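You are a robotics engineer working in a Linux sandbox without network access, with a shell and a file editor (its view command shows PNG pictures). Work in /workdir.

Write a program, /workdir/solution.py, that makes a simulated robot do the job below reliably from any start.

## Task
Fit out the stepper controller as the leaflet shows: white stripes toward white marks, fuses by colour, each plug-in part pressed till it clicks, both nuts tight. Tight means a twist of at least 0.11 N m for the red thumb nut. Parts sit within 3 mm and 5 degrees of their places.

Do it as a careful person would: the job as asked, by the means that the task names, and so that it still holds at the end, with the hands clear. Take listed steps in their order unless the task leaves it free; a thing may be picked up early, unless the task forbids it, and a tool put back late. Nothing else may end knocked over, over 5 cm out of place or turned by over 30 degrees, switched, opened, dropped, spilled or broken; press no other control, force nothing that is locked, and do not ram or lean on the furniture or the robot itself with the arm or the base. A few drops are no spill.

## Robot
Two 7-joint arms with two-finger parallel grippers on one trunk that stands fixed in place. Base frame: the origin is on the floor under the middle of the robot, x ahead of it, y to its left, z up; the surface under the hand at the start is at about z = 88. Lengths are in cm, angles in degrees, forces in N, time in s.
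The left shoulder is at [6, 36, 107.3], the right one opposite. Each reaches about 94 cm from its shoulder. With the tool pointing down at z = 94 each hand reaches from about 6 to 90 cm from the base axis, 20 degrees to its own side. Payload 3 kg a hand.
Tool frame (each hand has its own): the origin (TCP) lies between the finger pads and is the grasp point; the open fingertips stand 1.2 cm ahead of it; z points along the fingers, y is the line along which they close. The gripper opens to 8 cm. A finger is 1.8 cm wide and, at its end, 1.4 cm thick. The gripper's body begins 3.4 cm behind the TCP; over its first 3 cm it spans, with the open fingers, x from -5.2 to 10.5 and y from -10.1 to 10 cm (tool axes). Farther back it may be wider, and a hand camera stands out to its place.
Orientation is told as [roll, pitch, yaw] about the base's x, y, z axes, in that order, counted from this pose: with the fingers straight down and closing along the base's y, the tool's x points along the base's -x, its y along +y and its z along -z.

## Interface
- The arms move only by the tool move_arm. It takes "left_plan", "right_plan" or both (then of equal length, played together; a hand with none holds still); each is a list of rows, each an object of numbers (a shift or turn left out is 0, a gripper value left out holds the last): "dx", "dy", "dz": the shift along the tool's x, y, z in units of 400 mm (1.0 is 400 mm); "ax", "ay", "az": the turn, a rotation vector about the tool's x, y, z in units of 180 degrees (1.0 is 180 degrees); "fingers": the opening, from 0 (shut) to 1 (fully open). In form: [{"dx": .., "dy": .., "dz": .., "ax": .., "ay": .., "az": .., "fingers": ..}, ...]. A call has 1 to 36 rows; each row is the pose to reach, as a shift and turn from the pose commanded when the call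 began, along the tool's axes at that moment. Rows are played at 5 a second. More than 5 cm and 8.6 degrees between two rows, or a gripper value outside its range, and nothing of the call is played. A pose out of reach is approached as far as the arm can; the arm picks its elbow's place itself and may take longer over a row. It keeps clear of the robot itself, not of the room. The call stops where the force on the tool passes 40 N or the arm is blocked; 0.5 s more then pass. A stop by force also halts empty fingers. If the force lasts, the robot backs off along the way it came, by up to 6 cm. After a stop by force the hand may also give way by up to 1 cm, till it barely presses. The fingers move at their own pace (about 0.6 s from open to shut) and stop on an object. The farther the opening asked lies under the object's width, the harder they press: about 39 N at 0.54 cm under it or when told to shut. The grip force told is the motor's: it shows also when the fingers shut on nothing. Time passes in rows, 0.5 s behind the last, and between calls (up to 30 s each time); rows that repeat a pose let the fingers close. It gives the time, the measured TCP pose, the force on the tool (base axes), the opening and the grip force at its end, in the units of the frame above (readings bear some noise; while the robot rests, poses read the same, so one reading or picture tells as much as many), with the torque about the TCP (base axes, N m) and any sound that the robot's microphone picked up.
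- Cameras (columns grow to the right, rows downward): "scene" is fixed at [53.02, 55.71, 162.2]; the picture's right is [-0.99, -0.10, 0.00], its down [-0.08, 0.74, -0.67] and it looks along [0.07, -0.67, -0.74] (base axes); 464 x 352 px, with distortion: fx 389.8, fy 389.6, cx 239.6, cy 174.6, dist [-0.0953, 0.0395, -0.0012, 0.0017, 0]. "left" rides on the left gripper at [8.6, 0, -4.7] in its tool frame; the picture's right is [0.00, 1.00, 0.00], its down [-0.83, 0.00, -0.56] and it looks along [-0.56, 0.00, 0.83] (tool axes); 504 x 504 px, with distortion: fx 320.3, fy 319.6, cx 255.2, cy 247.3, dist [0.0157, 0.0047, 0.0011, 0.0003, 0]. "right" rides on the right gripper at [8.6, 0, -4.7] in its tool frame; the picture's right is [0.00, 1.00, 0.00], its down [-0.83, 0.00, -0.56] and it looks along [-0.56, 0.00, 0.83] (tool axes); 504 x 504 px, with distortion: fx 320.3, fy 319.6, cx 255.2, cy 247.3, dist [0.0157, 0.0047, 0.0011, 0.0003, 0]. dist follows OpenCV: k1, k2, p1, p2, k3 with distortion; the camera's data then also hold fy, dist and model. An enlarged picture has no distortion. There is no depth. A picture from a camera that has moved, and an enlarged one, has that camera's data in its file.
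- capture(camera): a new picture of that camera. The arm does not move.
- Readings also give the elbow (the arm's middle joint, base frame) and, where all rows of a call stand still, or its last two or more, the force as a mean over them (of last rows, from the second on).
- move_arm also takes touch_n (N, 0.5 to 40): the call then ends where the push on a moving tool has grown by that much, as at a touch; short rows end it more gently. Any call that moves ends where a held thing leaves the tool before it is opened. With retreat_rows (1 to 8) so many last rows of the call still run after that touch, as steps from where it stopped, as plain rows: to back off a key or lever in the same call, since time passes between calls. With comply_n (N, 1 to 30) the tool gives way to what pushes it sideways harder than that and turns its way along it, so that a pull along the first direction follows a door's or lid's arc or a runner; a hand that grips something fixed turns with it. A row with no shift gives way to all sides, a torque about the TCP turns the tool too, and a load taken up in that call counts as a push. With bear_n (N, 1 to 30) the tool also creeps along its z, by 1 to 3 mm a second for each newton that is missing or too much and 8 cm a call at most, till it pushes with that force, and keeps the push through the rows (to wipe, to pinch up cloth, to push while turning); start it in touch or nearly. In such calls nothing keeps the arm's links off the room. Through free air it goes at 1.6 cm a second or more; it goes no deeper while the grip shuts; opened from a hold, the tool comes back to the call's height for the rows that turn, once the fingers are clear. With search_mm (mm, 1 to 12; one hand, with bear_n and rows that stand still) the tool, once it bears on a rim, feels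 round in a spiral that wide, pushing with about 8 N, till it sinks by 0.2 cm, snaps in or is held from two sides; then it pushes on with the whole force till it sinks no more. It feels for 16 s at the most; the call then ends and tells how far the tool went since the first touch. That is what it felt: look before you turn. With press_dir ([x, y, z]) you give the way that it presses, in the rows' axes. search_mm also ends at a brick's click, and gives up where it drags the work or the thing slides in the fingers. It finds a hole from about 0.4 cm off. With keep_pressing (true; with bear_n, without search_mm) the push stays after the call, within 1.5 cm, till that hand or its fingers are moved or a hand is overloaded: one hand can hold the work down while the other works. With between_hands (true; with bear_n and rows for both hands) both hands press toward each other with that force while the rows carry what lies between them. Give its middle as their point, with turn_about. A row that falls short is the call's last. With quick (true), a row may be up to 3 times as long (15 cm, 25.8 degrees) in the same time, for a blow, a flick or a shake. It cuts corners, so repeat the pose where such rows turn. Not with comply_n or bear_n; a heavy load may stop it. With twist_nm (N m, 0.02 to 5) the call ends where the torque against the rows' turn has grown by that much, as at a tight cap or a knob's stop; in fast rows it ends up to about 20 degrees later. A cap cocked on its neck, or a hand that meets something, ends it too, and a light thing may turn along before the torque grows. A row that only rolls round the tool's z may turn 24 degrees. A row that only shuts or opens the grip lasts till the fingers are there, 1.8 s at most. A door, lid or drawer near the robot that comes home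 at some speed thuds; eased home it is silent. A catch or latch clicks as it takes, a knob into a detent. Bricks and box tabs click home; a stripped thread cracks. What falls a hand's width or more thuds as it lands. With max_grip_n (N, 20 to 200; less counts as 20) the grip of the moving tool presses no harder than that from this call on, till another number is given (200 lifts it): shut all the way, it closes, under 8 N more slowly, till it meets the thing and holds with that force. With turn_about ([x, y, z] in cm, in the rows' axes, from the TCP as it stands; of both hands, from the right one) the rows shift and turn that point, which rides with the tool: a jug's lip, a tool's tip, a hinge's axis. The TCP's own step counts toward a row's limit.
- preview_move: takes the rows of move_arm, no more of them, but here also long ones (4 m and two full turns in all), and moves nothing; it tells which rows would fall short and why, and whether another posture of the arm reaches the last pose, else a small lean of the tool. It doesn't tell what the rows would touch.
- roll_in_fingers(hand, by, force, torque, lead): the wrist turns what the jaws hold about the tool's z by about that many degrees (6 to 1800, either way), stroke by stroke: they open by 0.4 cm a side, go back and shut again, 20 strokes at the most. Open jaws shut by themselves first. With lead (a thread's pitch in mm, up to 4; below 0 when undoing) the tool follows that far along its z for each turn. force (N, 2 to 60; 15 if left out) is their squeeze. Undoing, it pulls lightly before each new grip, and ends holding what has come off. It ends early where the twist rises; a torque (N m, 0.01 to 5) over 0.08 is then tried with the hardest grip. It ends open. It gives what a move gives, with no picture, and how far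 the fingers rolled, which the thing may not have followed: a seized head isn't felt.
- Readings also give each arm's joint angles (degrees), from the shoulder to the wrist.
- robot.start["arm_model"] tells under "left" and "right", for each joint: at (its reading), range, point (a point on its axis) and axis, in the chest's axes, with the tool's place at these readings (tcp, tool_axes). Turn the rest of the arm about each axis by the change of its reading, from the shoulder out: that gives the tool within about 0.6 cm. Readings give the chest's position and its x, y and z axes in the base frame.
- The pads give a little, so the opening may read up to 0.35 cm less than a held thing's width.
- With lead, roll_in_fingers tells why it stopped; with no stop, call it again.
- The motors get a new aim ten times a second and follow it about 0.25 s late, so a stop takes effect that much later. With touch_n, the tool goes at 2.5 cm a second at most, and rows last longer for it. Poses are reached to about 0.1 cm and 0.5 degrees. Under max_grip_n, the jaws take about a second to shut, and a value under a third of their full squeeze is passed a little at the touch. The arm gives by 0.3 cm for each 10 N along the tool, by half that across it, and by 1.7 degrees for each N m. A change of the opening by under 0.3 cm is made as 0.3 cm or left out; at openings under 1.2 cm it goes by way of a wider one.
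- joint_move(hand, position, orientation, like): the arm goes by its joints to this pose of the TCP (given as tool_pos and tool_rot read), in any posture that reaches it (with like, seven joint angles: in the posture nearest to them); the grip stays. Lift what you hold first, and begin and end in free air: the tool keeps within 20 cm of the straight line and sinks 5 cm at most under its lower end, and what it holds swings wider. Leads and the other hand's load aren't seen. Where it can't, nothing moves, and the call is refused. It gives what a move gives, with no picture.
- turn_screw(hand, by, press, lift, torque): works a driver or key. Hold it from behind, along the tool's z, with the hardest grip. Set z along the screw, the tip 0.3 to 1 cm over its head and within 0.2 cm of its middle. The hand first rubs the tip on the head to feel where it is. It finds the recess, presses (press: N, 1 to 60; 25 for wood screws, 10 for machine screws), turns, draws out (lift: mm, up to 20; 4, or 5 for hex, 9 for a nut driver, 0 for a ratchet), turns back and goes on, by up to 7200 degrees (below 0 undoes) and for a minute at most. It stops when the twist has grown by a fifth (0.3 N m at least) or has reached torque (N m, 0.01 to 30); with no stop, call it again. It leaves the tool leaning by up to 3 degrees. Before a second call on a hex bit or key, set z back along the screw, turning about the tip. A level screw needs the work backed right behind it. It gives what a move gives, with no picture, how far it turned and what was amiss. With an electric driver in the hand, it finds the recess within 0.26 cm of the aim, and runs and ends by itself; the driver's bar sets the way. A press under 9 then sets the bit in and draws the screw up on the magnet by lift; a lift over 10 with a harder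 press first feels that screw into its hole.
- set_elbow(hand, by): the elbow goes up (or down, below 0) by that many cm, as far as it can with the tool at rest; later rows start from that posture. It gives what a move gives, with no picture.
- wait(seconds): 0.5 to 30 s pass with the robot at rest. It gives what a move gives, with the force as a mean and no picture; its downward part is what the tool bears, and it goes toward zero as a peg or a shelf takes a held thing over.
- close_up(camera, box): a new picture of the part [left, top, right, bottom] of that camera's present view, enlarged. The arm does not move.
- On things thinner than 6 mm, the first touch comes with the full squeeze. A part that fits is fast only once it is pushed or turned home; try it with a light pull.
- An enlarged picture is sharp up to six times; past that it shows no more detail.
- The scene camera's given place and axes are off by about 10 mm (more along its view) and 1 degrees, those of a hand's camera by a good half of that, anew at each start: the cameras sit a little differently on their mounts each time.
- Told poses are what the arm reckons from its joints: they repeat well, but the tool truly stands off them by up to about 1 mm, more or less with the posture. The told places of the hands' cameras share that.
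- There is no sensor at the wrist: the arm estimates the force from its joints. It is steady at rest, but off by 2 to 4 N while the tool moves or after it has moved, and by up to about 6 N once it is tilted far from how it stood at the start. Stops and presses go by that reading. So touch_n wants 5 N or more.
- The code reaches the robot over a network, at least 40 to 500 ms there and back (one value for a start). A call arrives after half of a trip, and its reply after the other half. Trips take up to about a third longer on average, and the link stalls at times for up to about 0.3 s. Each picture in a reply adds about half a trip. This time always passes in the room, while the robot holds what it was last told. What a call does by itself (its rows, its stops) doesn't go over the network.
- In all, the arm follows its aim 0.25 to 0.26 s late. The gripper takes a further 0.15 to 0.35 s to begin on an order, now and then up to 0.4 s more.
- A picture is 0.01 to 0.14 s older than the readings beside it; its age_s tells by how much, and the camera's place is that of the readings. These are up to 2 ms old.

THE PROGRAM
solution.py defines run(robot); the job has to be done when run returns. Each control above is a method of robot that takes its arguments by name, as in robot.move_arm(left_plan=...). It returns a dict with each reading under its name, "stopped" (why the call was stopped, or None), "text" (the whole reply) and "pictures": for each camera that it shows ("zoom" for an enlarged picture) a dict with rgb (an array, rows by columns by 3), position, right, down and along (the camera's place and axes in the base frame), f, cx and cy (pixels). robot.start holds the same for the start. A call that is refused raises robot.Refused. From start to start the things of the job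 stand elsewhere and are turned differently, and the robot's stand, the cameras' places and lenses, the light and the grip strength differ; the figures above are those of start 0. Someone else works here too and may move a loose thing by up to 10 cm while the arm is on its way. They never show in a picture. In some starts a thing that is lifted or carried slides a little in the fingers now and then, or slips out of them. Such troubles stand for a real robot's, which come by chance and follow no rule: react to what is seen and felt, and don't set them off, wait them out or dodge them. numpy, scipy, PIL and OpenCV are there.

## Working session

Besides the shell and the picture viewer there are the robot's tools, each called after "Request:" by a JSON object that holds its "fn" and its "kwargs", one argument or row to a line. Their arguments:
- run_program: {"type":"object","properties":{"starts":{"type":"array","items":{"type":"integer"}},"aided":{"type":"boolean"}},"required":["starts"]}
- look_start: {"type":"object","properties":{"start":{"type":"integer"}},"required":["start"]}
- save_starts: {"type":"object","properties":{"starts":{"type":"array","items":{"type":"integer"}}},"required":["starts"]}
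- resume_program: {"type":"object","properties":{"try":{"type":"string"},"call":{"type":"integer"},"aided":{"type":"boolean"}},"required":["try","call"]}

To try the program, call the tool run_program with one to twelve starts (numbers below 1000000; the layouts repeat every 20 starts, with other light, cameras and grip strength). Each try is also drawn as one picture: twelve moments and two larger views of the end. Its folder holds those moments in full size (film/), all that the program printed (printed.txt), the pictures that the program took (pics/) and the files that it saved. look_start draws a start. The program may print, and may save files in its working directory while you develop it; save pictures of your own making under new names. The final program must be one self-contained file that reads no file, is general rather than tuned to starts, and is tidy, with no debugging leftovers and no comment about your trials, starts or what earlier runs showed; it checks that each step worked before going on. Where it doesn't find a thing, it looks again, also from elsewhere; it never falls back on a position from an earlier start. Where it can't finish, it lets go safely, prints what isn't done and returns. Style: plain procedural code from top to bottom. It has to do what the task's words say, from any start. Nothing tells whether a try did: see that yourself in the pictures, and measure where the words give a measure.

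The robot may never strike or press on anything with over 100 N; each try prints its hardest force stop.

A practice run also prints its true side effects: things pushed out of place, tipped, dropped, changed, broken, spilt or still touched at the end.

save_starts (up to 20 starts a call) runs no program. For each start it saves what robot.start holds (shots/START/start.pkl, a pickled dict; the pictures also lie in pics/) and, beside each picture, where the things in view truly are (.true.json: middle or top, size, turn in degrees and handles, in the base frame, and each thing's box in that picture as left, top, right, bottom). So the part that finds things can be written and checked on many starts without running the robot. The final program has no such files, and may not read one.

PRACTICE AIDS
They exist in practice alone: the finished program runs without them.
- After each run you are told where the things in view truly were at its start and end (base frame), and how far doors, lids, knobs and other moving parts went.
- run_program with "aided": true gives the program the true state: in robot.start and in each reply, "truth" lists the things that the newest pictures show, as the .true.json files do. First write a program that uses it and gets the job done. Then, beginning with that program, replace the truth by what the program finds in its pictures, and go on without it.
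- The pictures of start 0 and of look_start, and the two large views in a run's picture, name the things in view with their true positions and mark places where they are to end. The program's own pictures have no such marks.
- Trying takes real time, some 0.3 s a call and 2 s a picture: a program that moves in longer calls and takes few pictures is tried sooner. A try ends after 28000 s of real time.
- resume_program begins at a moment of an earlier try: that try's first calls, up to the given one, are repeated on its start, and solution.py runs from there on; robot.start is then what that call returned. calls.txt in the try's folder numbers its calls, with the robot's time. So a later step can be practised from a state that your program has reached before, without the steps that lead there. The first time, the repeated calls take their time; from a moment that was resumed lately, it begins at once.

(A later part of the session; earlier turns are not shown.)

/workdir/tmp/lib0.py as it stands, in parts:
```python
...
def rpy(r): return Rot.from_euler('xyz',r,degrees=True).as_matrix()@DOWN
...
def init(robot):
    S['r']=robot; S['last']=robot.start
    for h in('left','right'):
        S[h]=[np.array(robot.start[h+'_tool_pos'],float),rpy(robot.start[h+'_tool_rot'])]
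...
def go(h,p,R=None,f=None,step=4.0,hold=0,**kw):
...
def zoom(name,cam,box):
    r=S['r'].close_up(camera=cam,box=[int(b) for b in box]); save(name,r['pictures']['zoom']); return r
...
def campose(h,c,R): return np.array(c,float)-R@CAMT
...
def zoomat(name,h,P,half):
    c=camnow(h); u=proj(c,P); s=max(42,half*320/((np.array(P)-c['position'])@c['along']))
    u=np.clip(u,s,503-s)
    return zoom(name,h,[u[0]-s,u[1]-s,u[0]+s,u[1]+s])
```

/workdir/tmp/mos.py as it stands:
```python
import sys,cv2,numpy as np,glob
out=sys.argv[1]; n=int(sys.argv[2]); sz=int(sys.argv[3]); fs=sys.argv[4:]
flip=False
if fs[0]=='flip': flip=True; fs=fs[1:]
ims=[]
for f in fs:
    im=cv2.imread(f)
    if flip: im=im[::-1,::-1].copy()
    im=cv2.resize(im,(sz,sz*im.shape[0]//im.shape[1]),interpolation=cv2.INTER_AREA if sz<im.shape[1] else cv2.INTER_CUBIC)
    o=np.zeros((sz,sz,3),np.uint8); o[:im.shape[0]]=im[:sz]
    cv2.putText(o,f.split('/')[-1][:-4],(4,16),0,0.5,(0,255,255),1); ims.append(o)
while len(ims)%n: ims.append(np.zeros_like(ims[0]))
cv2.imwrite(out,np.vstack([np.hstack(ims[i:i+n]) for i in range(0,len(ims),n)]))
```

View /workdir/tmp/m.png

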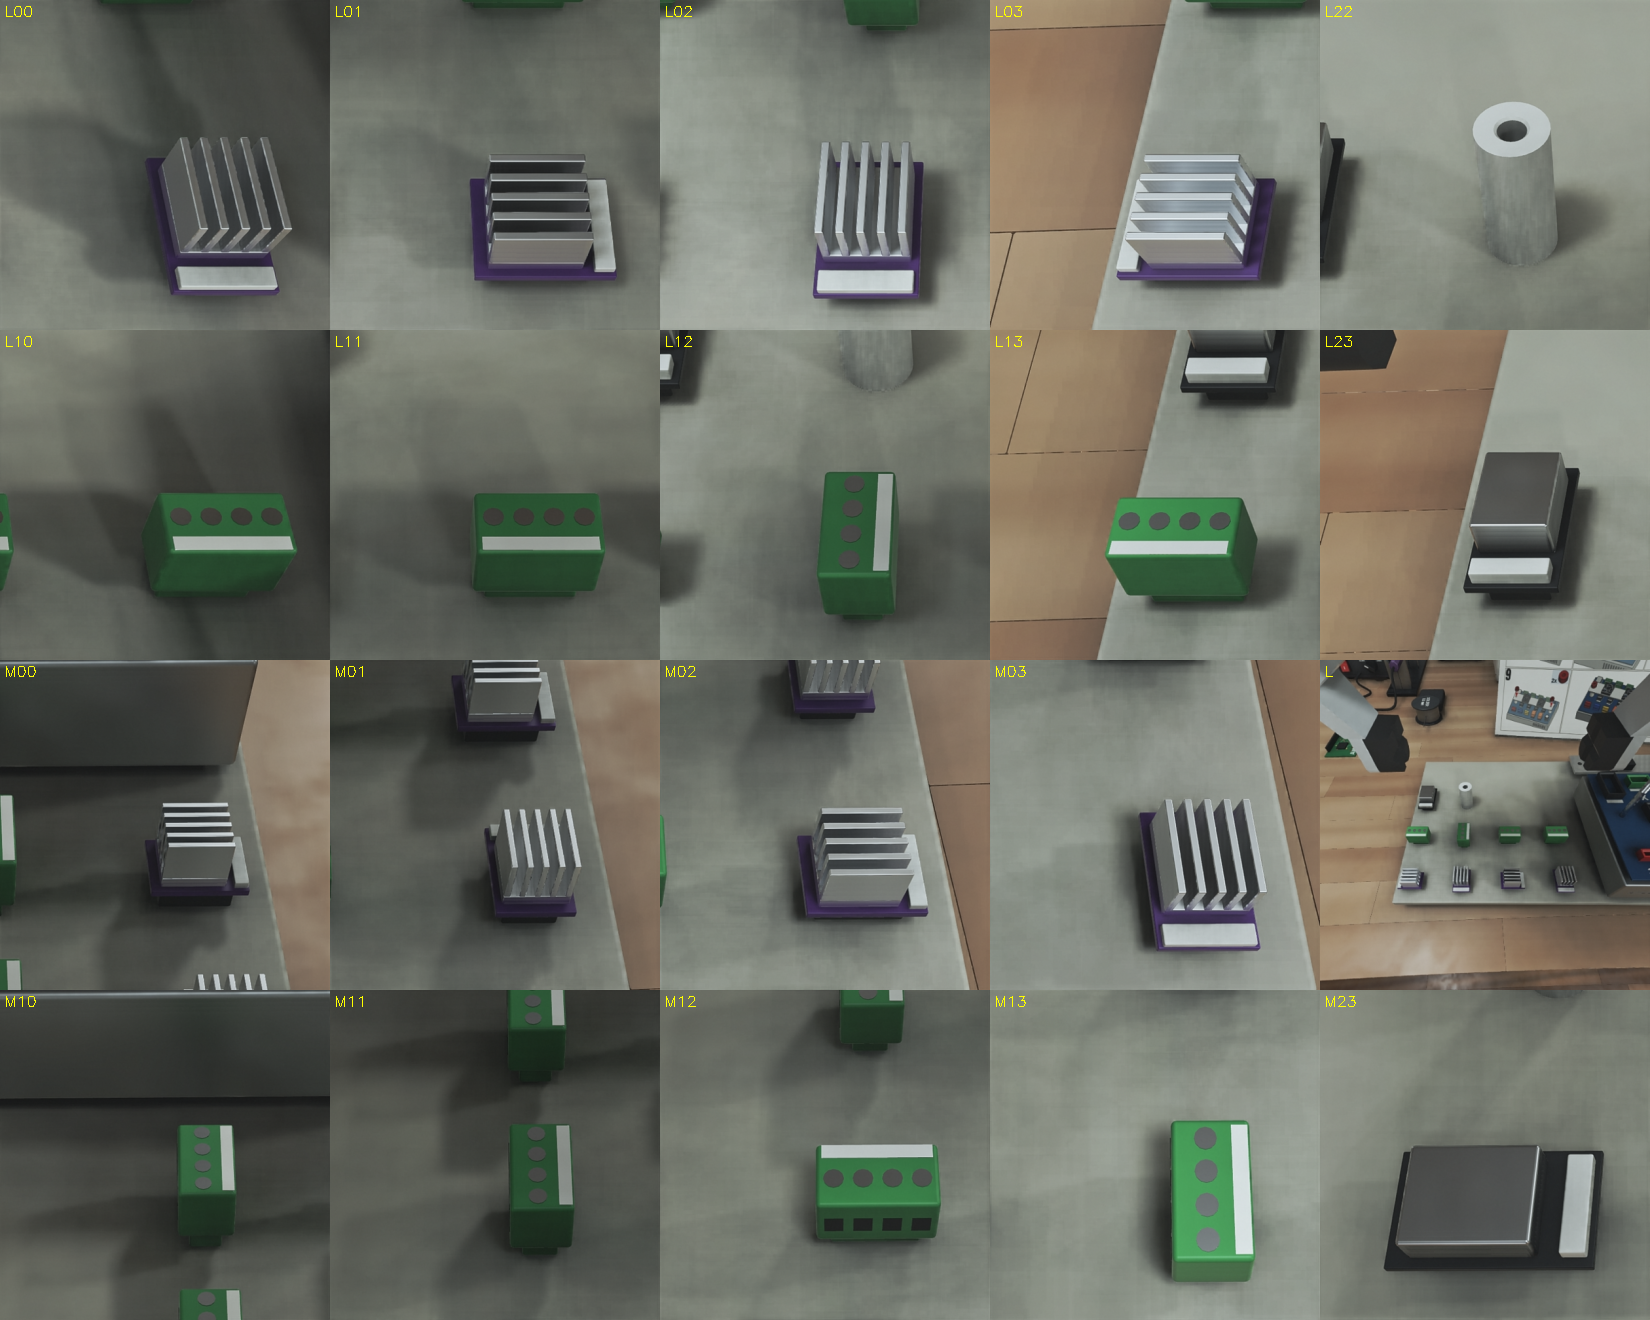

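View /workdir/tmp/m2.png

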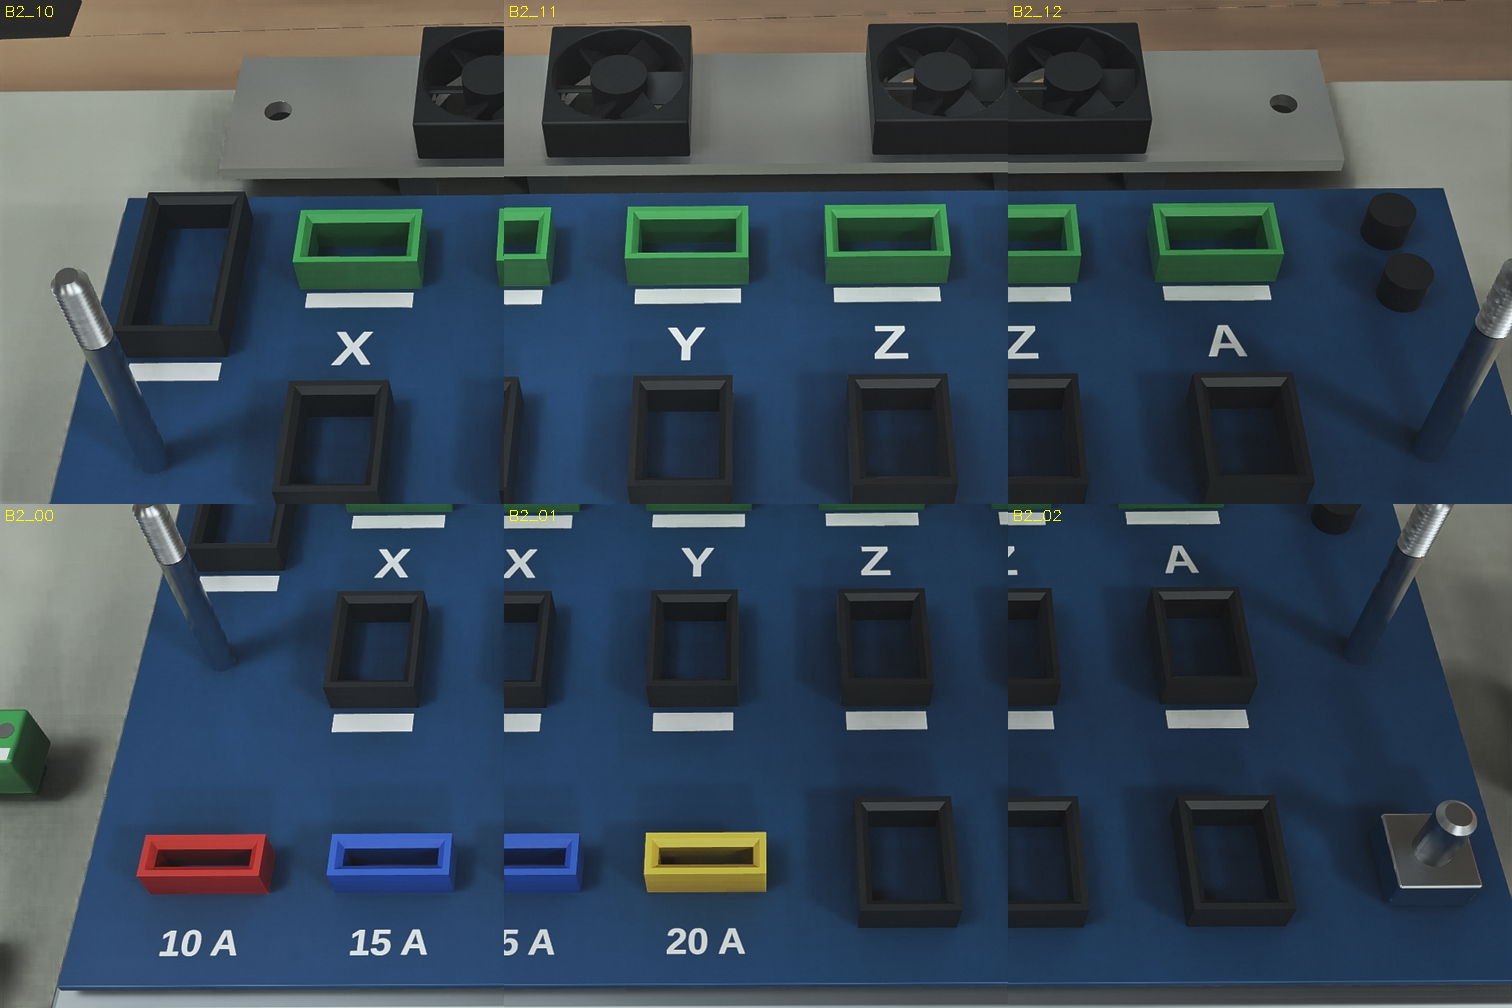

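```bash
cd /workdir; cat > tmp/ba0.py <<'E'
import numpy as np, cv2, pickle, glob
from scipy.spatial.transform import Rotation as Rot
from scipy.optimize import least_squares
from scipy.ndimage import map_coordinates
np.set_printoptions(precision=3,suppress=True,linewidth=160)
a=np.radians(-92); B=np.array([62.9,-2.1,0]); RB=np.array([[np.cos(a),-np.sin(a),0],[np.sin(a),np.cos(a),0],[0,0,1]])
def axes(p):
    R=np.stack([p['right'],p['down'],p['along']],1); u,s,vt=np.linalg.svd(R); return u@vt
def quads(p):
    im=p['rgb'].astype(np.float32); w=im.min(2)
    m=((w>140)).astype(np.uint8)
    out=[]
    for c in cv2.findContours(m,cv2.RETR_EXTERNAL,cv2.CHAIN_APPROX_NONE)[0]:
        A=cv2.contourArea(c)
        if A<500 or A>5000: continue
        q=cv2.approxPolyDP(c,4,True)[:,0].astype(float)
        if len(q)!=4 or q.min()<6 or q.max()>497 or abs(cv2.contourArea(q.astype(np.float32))/A-1)>0.12: continue
        L=[];ok=True
        for i in range(4):
            p0,p1=q[i],q[(i+1)%4]; t=(p1-p0)/np.linalg.norm(p1-p0); n=np.array([-t[1],t[0]])
            if n@(p0-q.mean(0))<0:n=-n
            P=p0+np.linspace(.2,.8,15)[:,None]*(p1-p0); s=np.arange(-5,5.01,.25)
            X=P[:,None]+s[None,:,None]*n
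            v=map_coordinates(w,[X[...,1],X[...,0]],order=1)
            hi=v[:,:4].mean(1,keepdims=True); lo=v[:,-4:].mean(1,keepdims=True)
            d=-5-0.125+((v-lo)/(hi-lo)).sum(1)*.25
            E=P+d[:,None]*n
            c0=E.mean(0); u,sv,vt=np.linalg.svd(E-c0); nn=vt[1]
            if sv[1]>0.8: ok=False
            L.append((nn,nn@c0))
        if not ok: continue
        out.append(np.array([np.linalg.solve([L[i-1][0],L[i][0]],[L[i-1][1],L[i][1]]) for i in range(4)]))
    return out
def back(p,uv,z):
    r=np.c_[(uv[:,0]-p['cx'])/p['f'],(uv[:,1]-p['cy'])/p['f'],np.ones(len(uv))]@axes(p).T
    return (p['position']+r*((z-p['position'][2])/r[:,2])[:,None]-B)@RB
if __name__=='__main__':
  for k in range(7):
    o=[]
    for f in sorted(glob.glob(f'runs/005_start0/B{k}_*.pkl')):
        p=pickle.load(open(f,'rb'))
        for q in quads(p):
            X=back(p,q,93.5); o.append(np.r_[X.mean(0)[:2],np.ptp(X,axis=0)[:2]])
    print(k,len(o)); 
    if k in(0,2): print(np.array(o))
E
python3 tmp/ba0.py
```

```text
0 12
[[-2.373 -1.755  1.44   0.372]
 [-5.802 -1.758  1.438  0.372]
 [ 4.463 -1.736  1.437  0.368]
 [ 1.049 -1.74   1.428  0.369]
 [-2.372 -1.744  1.441  0.371]
 [ 4.465 -1.737  1.426  0.368]
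 [-2.4    2.906  1.841  0.324]
 [-5.82   2.908  1.842  0.324]
 [-8.743  1.392  1.544  0.374]
 [ 4.421  2.898  1.826  0.324]
 [ 1.017  2.902  1.831  0.321]
 [-2.396  2.905  1.828  0.32 ]]
1 9
2 13
[[-4.5    2.857  1.839  0.33 ]
 [-7.392  1.344  1.557  0.384]
 [-4.508 -1.755  1.436  0.384]
 [ 2.36   2.89   1.845  0.344]
 [-1.076  2.868  1.844  0.325]
 [ 2.363 -1.734  1.443  0.383]
 [-1.077 -1.752  1.438  0.387]
 [ 5.8    2.903  1.848  0.336]
 [ 5.81  -1.723  1.445  0.387]
 [-4.504  2.852  1.835  0.335]
 [ 2.358  2.892  1.842  0.337]
 [-1.076  2.872  1.84   0.347]
 [ 5.798  2.908  1.848  0.334]]
3 10
4 13
5 16
6 20
```

```bash
cd /workdir; cat > tmp/ba1.py <<'E'
import sys; sys.path.insert(0,'tmp')
from ba0 import *
M0=np.array([[x,2.9,1.8,.3] for x in(-5.1,-1.7,1.7,5.1)]+[[x,-1.75,1.4,.35] for x in(-5.1,-1.7,1.7,5.1)]+[[-8.0,1.37,1.5,.35]])
SG=np.array([[-1,-1],[1,-1],[1,1],[-1,1]])*.5
obs=[]
for k in range(7):
    for f in sorted(glob.glob(f'runs/005_start0/B{k}_*.pkl')):
        p=pickle.load(open(f,'rb'))
        for q in quads(p):
            X=back(p,q,93.5)[:,:2]; c=X.mean(0); j=np.argmin(np.linalg.norm(M0[:,:2]-c,axis=1))
            if np.linalg.norm(M0[j,:2]-c)>1.3: continue
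            o=[np.argmax((X-c)@(s/M0[j,2:])) for s in SG]
            obs.append((k,j,p,q[o],axes(p)))
print(len(obs))
def res(v,free):
    dR=Rot.from_rotvec(v[:3]).as_matrix(); dt=v[3:6]; z=v[6]; M=v[7:43].reshape(9,4); fs=v[43]; V=v[44:].reshape(7,6); out=[]
    for k,j,p,q,A in obs:
        P=np.c_[M[j,:2]+SG*M[j,2:],np.full(4,z)]
        P=P+np.cross(V[k,3:],P-[0,0,z])+V[k,:3]
        P=P@RB.T+B
        X=((P-p['position'])@A-dt)@dR
        out.append((X[:,:2]/X[:,2:]*p['f']*(1+fs)+[p['cx'],p['cy']]-q).ravel())
    return np.concatenate(out+[(V*([3,3,3,100,100,100] if free else 1e5)).ravel(),[fs*1]])
v0=np.r_[np.zeros(6),93.5,M0.ravel(),0,np.zeros(42)]
for free in(0,1):
    r=least_squares(res,v0,args=(free,),loss='soft_l1'); v=r.x
    print('rms',np.sqrt(np.mean(r.fun**2)),'rot deg',np.degrees(v[:3]),'t',v[3:6],'z',v[6],'fs',v[43]); print(v[7:43].reshape(9,4)); 
    if free: print(v[44:].reshape(7,6)*[1,1,1,57.3,57.3,57.3])
pickle.dump(v,open('tmp/ba1.pkl','wb'))
E
python3 tmp/ba1.py
```

```text
72
rms 0.6596087463986506 rot deg [-0.373  0.675  0.085] t [0.373 0.745 0.045] z 94.14182998110047 fs 0.002172040969844008
[[-5.135  3.499  1.825  0.32 ]
 [-1.733  3.514  1.82   0.321]
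 [ 1.666  3.526  1.821  0.321]
 [ 5.061  3.539  1.817  0.321]
 [-5.108 -1.101  1.425  0.372]
 [-1.706 -1.091  1.422  0.371]
 [ 1.695 -1.07   1.421  0.372]
 [ 5.092 -1.054  1.42   0.373]
 [-8.041  1.992  1.534  0.37 ]]
rms 0.3582873460807357 rot deg [-0.407  0.343  0.274] t [ 0.551  0.935 -1.496] z 94.44149510901963 fs 0.0018446709805606974
[[-5.406  3.751  1.924  0.339]
 [-1.816  3.751  1.922  0.339]
 [ 1.773  3.748  1.924  0.339]
 [ 5.361  3.746  1.922  0.338]
 [-5.405 -1.103  1.502  0.394]
 [-1.816 -1.106  1.501  0.392]
 [ 1.775 -1.106  1.5    0.393]
 [ 5.364 -1.106  1.501  0.392]
 [-8.466  2.171  1.608  0.39 ]]
[[ 0.03  -0.029  0.011 -0.013  0.082  0.016]
 [ 0.002 -0.039  0.008 -0.018  0.054 -0.023]
 [-0.006 -0.021  0.003 -0.017  0.061 -0.036]
 [-0.039  0.062  0.089  0.033  0.033  0.05 ]
 [ 0.013  0.065 -0.132 -0.006  0.016 -0.044]
 [-0.001 -0.038  0.015  0.171  0.051  0.033]
 [ 0.     0.     0.     0.     0.     0.   ]]
```

```bash
cd /workdir; python3 - <<'E'
s=open('tmp/ba1.py').read()
s=s.replace("X=back(p,q,93.5)[:,:2]","X=back(fix(p),q,94.14)[:,:2]")
s=s.replace("obs=[]\n","""M0[:,1]+=0.62
def fix(p,v=np.r_[np.radians([-0.373,0.675,0.085]),0.373,0.745,0.045]):
    A=axes(p); q=dict(p); q['position']=p['position']+A@v[3:6]; A=A@Rot.from_rotvec(v[:3]).as_matrix(); q['right'],q['down'],q['along']=A.T; return q
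obs=[]
""",1).replace("[3,3,3,100,100,100]","[60,60,60,1000,1000,1000]").replace("[fs*1]","[fs*1e5]")
open('tmp/ba1.py','w').write(s)
E
python3 tmp/ba1.py
```

```text
91
rms 0.7173860594578123 rot deg [-0.296  0.649  0.063] t [0.372 0.77  0.136] z 94.12474024915353 fs -6.53020810568285e-08
[[-5.116  3.489  1.823  0.319]
 [-1.72   3.505  1.818  0.32 ]
 [ 1.678  3.521  1.82   0.319]
 [ 5.068  3.537  1.816  0.319]
 [-5.089 -1.109  1.423  0.368]
 [-1.693 -1.094  1.42   0.368]
 [ 1.706 -1.072  1.416  0.365]
 [ 5.099 -1.053  1.419  0.368]
 [-8.016  1.984  1.529  0.369]]
rms 0.37629977711216056 rot deg [-0.37   0.371  0.242] t [0.488 0.75  0.075] z 94.13880639281207 fs 3.6381456798544923e-10
[[-5.11   3.521  1.825  0.32 ]
 [-1.705  3.523  1.823  0.321]
 [ 1.699  3.522  1.824  0.32 ]
 [ 5.101  3.522  1.821  0.32 ]
 [-5.105 -1.083  1.425  0.369]
 [-1.701 -1.084  1.423  0.37 ]
 [ 1.704 -1.082  1.42   0.367]
 [ 5.107 -1.08   1.422  0.37 ]
 [-8.011  2.021  1.527  0.37 ]]
[[-0.003 -0.003 -0.009 -0.     0.029  0.017]
 [-0.002 -0.022 -0.009 -0.001  0.014 -0.021]
 [-0.003  0.007 -0.004 -0.015  0.026 -0.037]
 [-0.035  0.006 -0.001 -0.002  0.001  0.035]
 [ 0.019  0.006  0.006 -0.017  0.005 -0.028]
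 [-0.001  0.008  0.009  0.036  0.006  0.03 ]
 [ 0.015 -0.012  0.008 -0.013  0.055  0.016]]
```

```bash
cd /workdir; cat > tmp/geo.py <<'E'
import sys; sys.path.insert(0,'/workdir/tmp')
import numpy as np, cv2, pickle, glob
from scipy.spatial.transform import Rotation as Rot
from scipy.optimize import least_squares
from scipy.ndimage import map_coordinates
np.set_printoptions(precision=3,suppress=True,linewidth=170)
def frame(R=np.eye(3),p=(0,0,0)):
    T=np.eye(4); T[:3,:3]=R; T[:3,3]=p; return T
def flat(x,y,z,yaw): return frame(Rot.from_euler('z',yaw,degrees=True).as_matrix(),(x,y,z))
def step(v): return frame(Rot.from_rotvec(v[3:6]).as_matrix(),v[:3])
def carry(T,P): return np.asarray(P,float)@T[:3,:3].T+T[:3,3]
inv=np.linalg.inv
def told(p):
    u,s,vt=np.linalg.svd(np.stack([p['right'],p['down'],p['along']],1)); return frame(u@vt,p['position'])
def project(view,P):
    X=carry(inv(view['cam']),P); return X[...,:2]/X[...,2:]*view['f']+[view['cx'],view['cy']]
def hidden(P,eye,solids,m=0.015):
    D=eye-P; out=np.zeros(len(P),bool); D=np.where(abs(D)<1e-9,1e-9,D)
    for x,y,w,d,z0,z1 in solids:
        if z1-z0<=2*m: continue
        a,b=(z0+m-P[:,2])/D[:,2],(z1-m-P[:,2])/D[:,2]; lo=np.maximum(np.minimum(a,b),0); hi=np.minimum(np.maximum(a,b),1)
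        Q=P[:,:2]-[x,y]
        if d:
            h=np.array([w,d])/2-m; a,b=(-h-Q)/D[:,:2],(h-Q)/D[:,:2]
            lo=np.maximum(lo,np.minimum(a,b).max(1)); hi=np.minimum(hi,np.maximum(a,b).min(1))
        else:
            A=(D[:,:2]**2).sum(1); Bq=(Q*D[:,:2]).sum(1); r=np.sqrt(np.maximum(Bq**2-A*((Q**2).sum(1)-(w/2-m)**2),0))
            lo=np.maximum(lo,(-Bq-r)/A); hi=np.minimum(hi,(-Bq+r)/A)
        out|=lo<hi
    return out
def edges(solids,eye,counts=None,gap=0.1):
    P,T,C=[],[],[]
    for i,(x,y,w,d,z0,z1) in enumerate(solids):
        segs=[]; zs=[z1] if z1-z0<0.03 else [z0,z1]
        if d:
            c=np.array([[-w,-d],[w,-d],[w,d],[-w,d]])/2+[x,y]
            segs+=[(np.r_[c[k-1],z],np.r_[c[k],z]) for z in zs for k in range(4)]
        else:
            n=counts[len(C)] if counts else max(8,int(np.pi*w/gap)); C.append(n); a=np.arange(n)*2*np.pi/n
            for z in zs:
                P.append(np.c_[x+w/2*np.cos(a),y+w/2*np.sin(a),np.full(n,z)]); T.append(np.c_[-np.sin(a),np.cos(a),0*a])
            e=eye[:2]-[x,y]; a=np.arctan2(e[1],e[0])+np.array([1,-1])*np.arccos(min(1,w/2/np.linalg.norm(e)))
            c=np.c_[x+w/2*np.cos(a),y+w/2*np.sin(a)]
        if len(zs)>1: segs+=[(np.r_[q,z0],np.r_[q,z1]) for q in c]
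        for a,b in segs:
            L=np.linalg.norm(b-a); n=counts[len(C)] if counts else max(1,int(L/gap)-1); C.append(n)
            P.append(a+(np.arange(n)[:,None]+1)/(n+1)*(b-a)); T.append(np.tile((b-a)/L,(n,1)))
    return np.vstack(P),np.vstack(T),C
def find(view,P,T,reach):
    u=project(view,P); t=project(view,P+0.01*T)-u; n=np.c_[-t[:,1],t[:,0]]/np.linalg.norm(t,axis=1)[:,None]
    s=np.arange(-reach-1,reach+1.01,0.5); X=(u[:,None]+s[None,:,None]*n[:,None]).astype(np.float32)
    v=cv2.remap(view['img'],X[...,0],X[...,1],cv2.INTER_LINEAR,borderMode=cv2.BORDER_REPLICATE)
    g=np.linalg.norm(v[:,2:]-v[:,:-2],axis=2); s=s[1:-1]
    pk=(g[:,1:-1]>=g[:,2:])&(g[:,1:-1]>g[:,:-2]); sc=np.where(pk,g[:,1:-1],0)**0.5*np.exp(-0.5*(s[1:-1]/(0.6*reach))**2)
    k=sc.argmax(1)+1; i=np.arange(len(u)); a,b,c=g[i,k-1],g[i,k],g[i,k+1]
    o=s[k]+0.25*(a-c)/np.minimum(a-2*b+c,-1e-6)
    ok=(sc.max(1)>0)&(b>3)&(u>3).all(1)&(u<500).all(1)
    return u+o[:,None]*n,n,ok*np.minimum(b/12,1)
def load(f,mount):
    p=pickle.load(open(f,'rb')); img=cv2.GaussianBlur(p['rgb'].astype(np.float32),(0,0),0.9)
    return dict(rgb=p['rgb'],img=img,cam=told(p)@mount,f=p['f'],cx=p['cx'],cy=p['cy'],state=p.get('state'))
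def fitdims(views,model,v0,pose,reaches=(8,5,3,2,2),extra=(),prior=3.0):
    v=np.array(v0,float); vv=v.copy()
    for reach in reaches:
        D=[]
        for w in views:
            M=pose(v); eye=carry(inv(M),w['cam'][:3,3]); so=model(v); P,T,C=edges(so,eye); k=~hidden(P,eye,list(so)+list(extra))
            q,n,wt=find(w,carry(M,P[k]),T[k]@M[:3,:3].T,reach); D.append((w,eye,C,k,q,n,wt))
        def res(x):
            so=model(x); M=pose(x)
            return np.concatenate([((project(w,carry(M,edges(so,eye,C)[0][k]))-q)*n).sum(1)*wt for w,eye,C,k,q,n,wt in D]+[(x-vv)*prior])
        r=least_squares(res,v,loss='cauchy',f_scale=max(0.6,reach/4),max_nfev=8); v=r.x
    return v,np.median(abs(r.fun[r.fun!=0]))
def overlay(w,so,M,extra=(),k=1,col=(255,0,255),im=None):
    eye=carry(inv(M),w['cam'][:3,3]); P,T,C=edges(so,eye,gap=0.07); P=P[~hidden(P,eye,list(so)+list(extra))]
    if im is None: im=cv2.resize((255*(w['rgb'][:,:,::-1]/255.)**0.7).astype(np.uint8),None,fx=k,fy=k,interpolation=cv2.INTER_CUBIC)
    for u in (project(w,carry(M,P))+.5)*k-.5:
        if abs(u).max()<5000: cv2.circle(im,tuple(np.round(u).astype(int)),0 if k<2 else 1,col,-1)
    return im
def ortho(w,M,z,x0,x1,y0,y1,s=60):
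    X,Y=np.meshgrid(np.arange(x0,x1,1/s),np.arange(y1,y0,-1/s)); u=project(w,carry(M,np.stack([X,Y,0*X+z],-1))).astype(np.float32)
    return cv2.remap(w['rgb'][:,:,::-1].copy(),u[...,0],u[...,1],cv2.INTER_LINEAR)
E
cat > tmp/m1.py <<'E'
from geo import *
v=pickle.load(open('tmp/ba1.pkl','rb')); mount=step(np.r_[v[3:6],v[:3]]); BD=flat(62.9,-2.1,94.13,-92)
for k in(3,):
    acc=None
    for f in sorted(glob.glob(f'runs/005_start0/B{k}_*.pkl')):
        o=ortho(load(f,mount),BD,0.6,-10,10,-6.5,6.5,80)
        acc=o if acc is None else np.where(acc.any(2,keepdims=True)&(cv2.erode(acc.max(2),np.ones((3,3)))>8)[...,None],acc,o)
acc=(255*(acc/255.)**0.7).astype(np.uint8)
for x in range(-9,10): cv2.line(acc,((x+10)*80,0),((x+10)*80,1040),(0,255,255),1); cv2.putText(acc,str(x),((x+10)*80+2,14),0,.5,(0,255,255))
for y in range(-6,7): cv2.line(acc,(0,int((6.5-y)*80)),(1600,int((6.5-y)*80)),(0,255,255),1); cv2.putText(acc,str(y),(2,int((6.5-y)*80)-2),0,.5,(0,255,255))
cv2.imwrite('tmp/m.png',acc)
E
python3 tmp/m1.py
```

```text
(no output)
```

View /workdir/tmp/m.png

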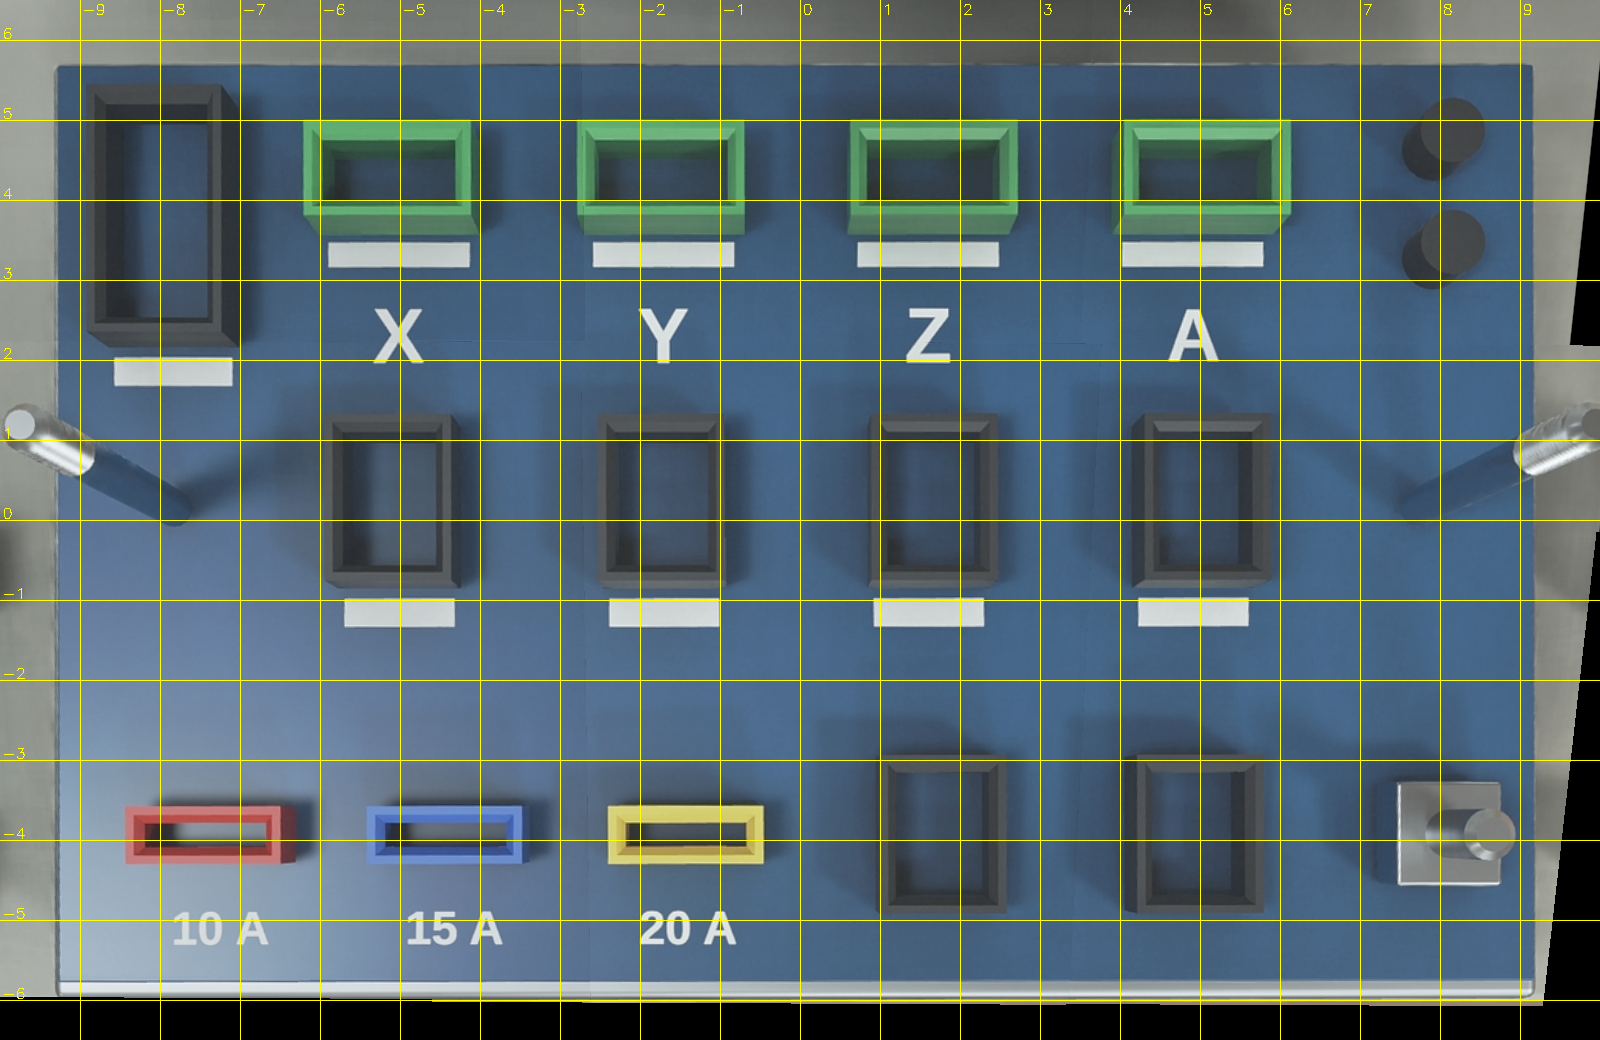

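```bash
cd /workdir; cat > tmp/m2.py <<'E'
from geo import *
v=pickle.load(open('tmp/ba1.pkl','rb')); mount=step(np.r_[v[3:6],v[:3]]); BD=flat(62.9,-2.1,94.13,-92)
V=v[44:].reshape(7,6); views=[]
for k in range(7):
    for f in sorted(glob.glob(f'runs/005_start0/B{k}_*.pkl')):
        w=load(f,mount); w['cam']=inv(step(V[k]))@inv(BD)@w['cam']; views.append(w)
pickle.dump([{k:w[k] for k in w if k!='img'} for w in views],open('tmp/bviews.pkl','wb'))
I=lambda v:np.eye(4)
def vis(x,y):
    return [w for w in views if (abs(project(w,[x,y,0.3])-252)<190).all()]
sock=lambda v:[(v[0],v[1],v[2],v[3],0,v[4]),(v[0],v[1],v[2]-2*v[5],v[3]-2*v[5],v[4],v[4])]
allso=[]
for name,v0 in [('T1',[-5.1,4.4,2.08,1.18,.62,.1]),('T4',[5.1,4.4,2.08,1.18,.62,.1]),('D1',[-5.1,.3,1.58,2.08,.62,.1]),('D3',[1.7,.3,1.58,2.08,.62,.1]),('M',[-8,3.9,1.68,3.08,.62,.1]),
   ('F1',[-7.4,-3.9,1.93,.72,.62,.1]),('F2',[-4.4,-3.9,1.93,.72,.62,.1]),('F3',[-1.4,-3.9,1.93,.72,.62,.1]),('R1',[1.8,-3.9,1.58,1.98,.62,.1]),('R2',[5.0,-3.9,1.58,1.98,.62,.1])]:
    r,e=fitdims(vis(*v0[:2]),sock,v0,I,reaches=(5,3,2,2)); print(name,r,round(e,2),len(vis(*v0[:2]))); allso+=sock(r)
pot=lambda v:[(v[0],v[1],v[2],v[2],0,v[3]),(v[0],v[1],v[4],0,v[3],v[5]-.1),(v[0],v[1],v[6],0,v[5],v[5])]
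r,e=fitdims(vis(8,-3.9),pot,[8.0,-3.9,1.25,.7,.6,1.8,.42],I,reaches=(8,5,3,2)); print('pot',r,e); allso+=pot(r)
stud=lambda v:[(v[0],v[1],v[2],0,0,v[3]-.12),(v[0],v[1],v[4],0,v[3],v[3])]
for x in(-8,8):
    r,e=fitdims(vis(x,.3),stud,[x,.3,.5,4.6,.3],I,reaches=(8,5,3,2)); print('stud',r,e); allso+=stud(r)
cap=lambda v:[(v[0],v[1],v[2],0,0,v[3])]
for y in(3.4,4.8):
    r,e=fitdims(vis(8,y),cap,[8,y,.8,.8],I,reaches=(8,5,3,2)); print('cap',r,e); allso+=cap(r)
pcb=lambda v:[(v[0],v[1],v[2],v[3],0,0)]
r,e=fitdims(views,pcb,[0,0,19,11.8],I,reaches=(8,5,3,2)); print('pcb',r,e); allso+=pcb(r)
cv2.imwrite('tmp/m.png',np.vstack([np.hstack([overlay(views[i],allso,np.eye(4)) for i in ii]) for ii in[(12,14,15),(0,2,5)]])[::-1,::-1])
E
time python3 tmp/m2.py
```

```text
T1 [-5.109  4.373  2.082  1.18   0.697  0.108] 0.13 10
T4 [5.1   4.377 2.08  1.18  0.693 0.107] 0.12 9
D1 [-5.104  0.268  1.581  2.081  0.695  0.106] 0.1 9
D3 [1.703 0.272 1.58  2.082 0.691 0.106] 0.1 8
M [-8.012  3.873  1.679  3.081  0.695  0.105] 0.11 8
F1 [-7.405 -3.935  1.933  0.72   0.7    0.107] 0.19 7
F2 [-4.4   -3.934  1.931  0.72   0.699  0.107] 0.17 9
F3 [-1.396 -3.933  1.935  0.724  0.694  0.108] 0.12 7
R1 [ 1.807 -3.932  1.58   1.981  0.688  0.105] 0.12 9
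R2 [ 5.01  -3.929  1.579  1.981  0.688  0.106] 0.11 8
pot [ 8.113 -3.924  1.288  0.662  0.599  1.787  0.606] 0.323229376384333
stud [-8.009  0.271  0.485  4.42   0.299] 0.2933901500776969
stud [8.008 0.276 0.484 4.556 0.349] 0.31835156380183643
cap [8.201 3.475 0.801 0.592] 0.170810121578574
cap [8.199 4.876 0.802 0.592] 0.19599678049546942
pcb [-0.006  0.05  18.981 11.819] 0.3825552957521021
real	0m14.166s
user	0m14.966s
sys	0m1.428s
```

View /workdir/tmp/m.png

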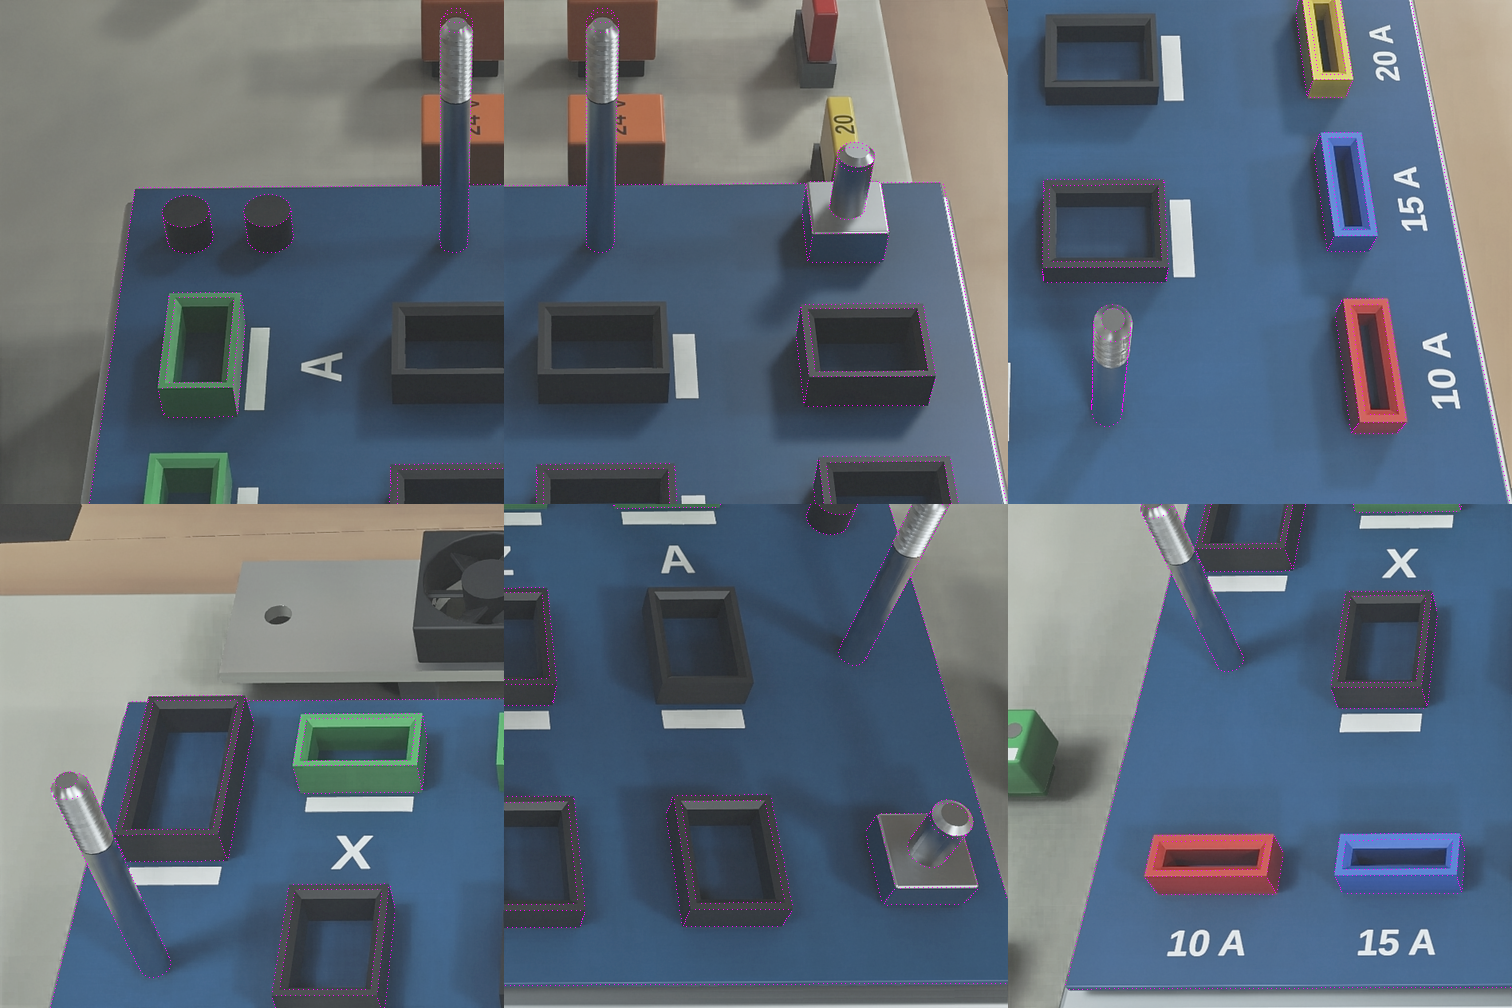

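```bash
cd /workdir
cat tmp/lib0.py > solution.py; cat >> solution.py <<'E'
def run(robot):
    init(robot)
    a=np.radians(-92); B=np.array([62.9,-2.1,0]); RB=np.array([[np.cos(a),-np.sin(a),0],[np.sin(a),np.cos(a),0],[0,0,1]])
    W=lambda x,y,z: B+RB@[x,y,z]
    def look(h,tgt,r,dist):
        R=rpy(r); al=R@[-0.5625,0,0.8268]
        return go(h,campose(h,tgt-al*dist,R),R)
    go('left',[45,50,118])
    for k,(r,d) in enumerate([([0,0,88],22),([0,-20,88],26),([0,0,-2],22),([20,0,-2],22),([0,-20,-2],26),([0,0,-62],22),([0,0,178],22)]):
        if k==6: look('right',W(0,0,98),[0,0,60],22)
        look('right',W(0,1,94),r,d)
        zoomat(f'C{k}','right',W(-1,1,94),8.5)
    for k,(r,d) in enumerate([([0,0,88],20),([0,-25,88],24),([0,-25,-2],24)]):
        look('right',W(20,-1,91),r,d)
        for n,(x,y) in dict(fy=(13.4,-4.8),fb=(22.6,-4.8),kn=(27.2,-4.8),re=(18,-.2),nu=(27.2,-.2),pi=(22.6,4.8)).items():
            zoomat(f'P{n}{k}','right',W(x,y,91.5),2.3)
    for k,(r,d) in enumerate([([0,0,88],22),([0,0,133],22),([0,0,-2],27)]):
        look('right',W(0,11,91.5),r,d)
        for j,x in enumerate((-6,0,6)): zoomat(f'G{j}{k}','right',W(x,11,91.5),4)
    go('right',[45,-50,118],rpy([0,0,0]))
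    for k,(r,d) in enumerate([([0,-28,-92],26),([0,-28,-2],26)]):
        look('left',W(-24,-1,91),r,d)
        for n,(x,y) in dict(d2=(-22.6,-4.8),d3=(-27.2,-4.8),t2=(-22.6,-.2),t3=(-27.2,-.2),mo=(-27.2,4.8)).items():
            zoomat(f'P{n}{k}','left',W(x,y,91.5),2.3)
    go('left',[50,22,118],rpy([0,0,-90]))
    go('left',[50,22,112],rpy([0,-56,-90]))
    for k,yaw in enumerate((0,90,180)):
        go('right',[50,-12,108],rpy([0,0,yaw]),f=2.0)
        for i in range(3): go('right',[50,-12,108],rpy([0,0,yaw]))
        cap(f'H{k}','left'); zoomat(f'Hz{k}','left',[50,-12,112],12); zoomat(f'Hf{k}','left',[50,-12,109.5],4)
    for f in (8,4,2,1,0):
        go('right',[50,-12,108],f=f,hold=3); zoom(f'F{f}','right',[125,243,385,503])
E
```

```text
(no output)
```

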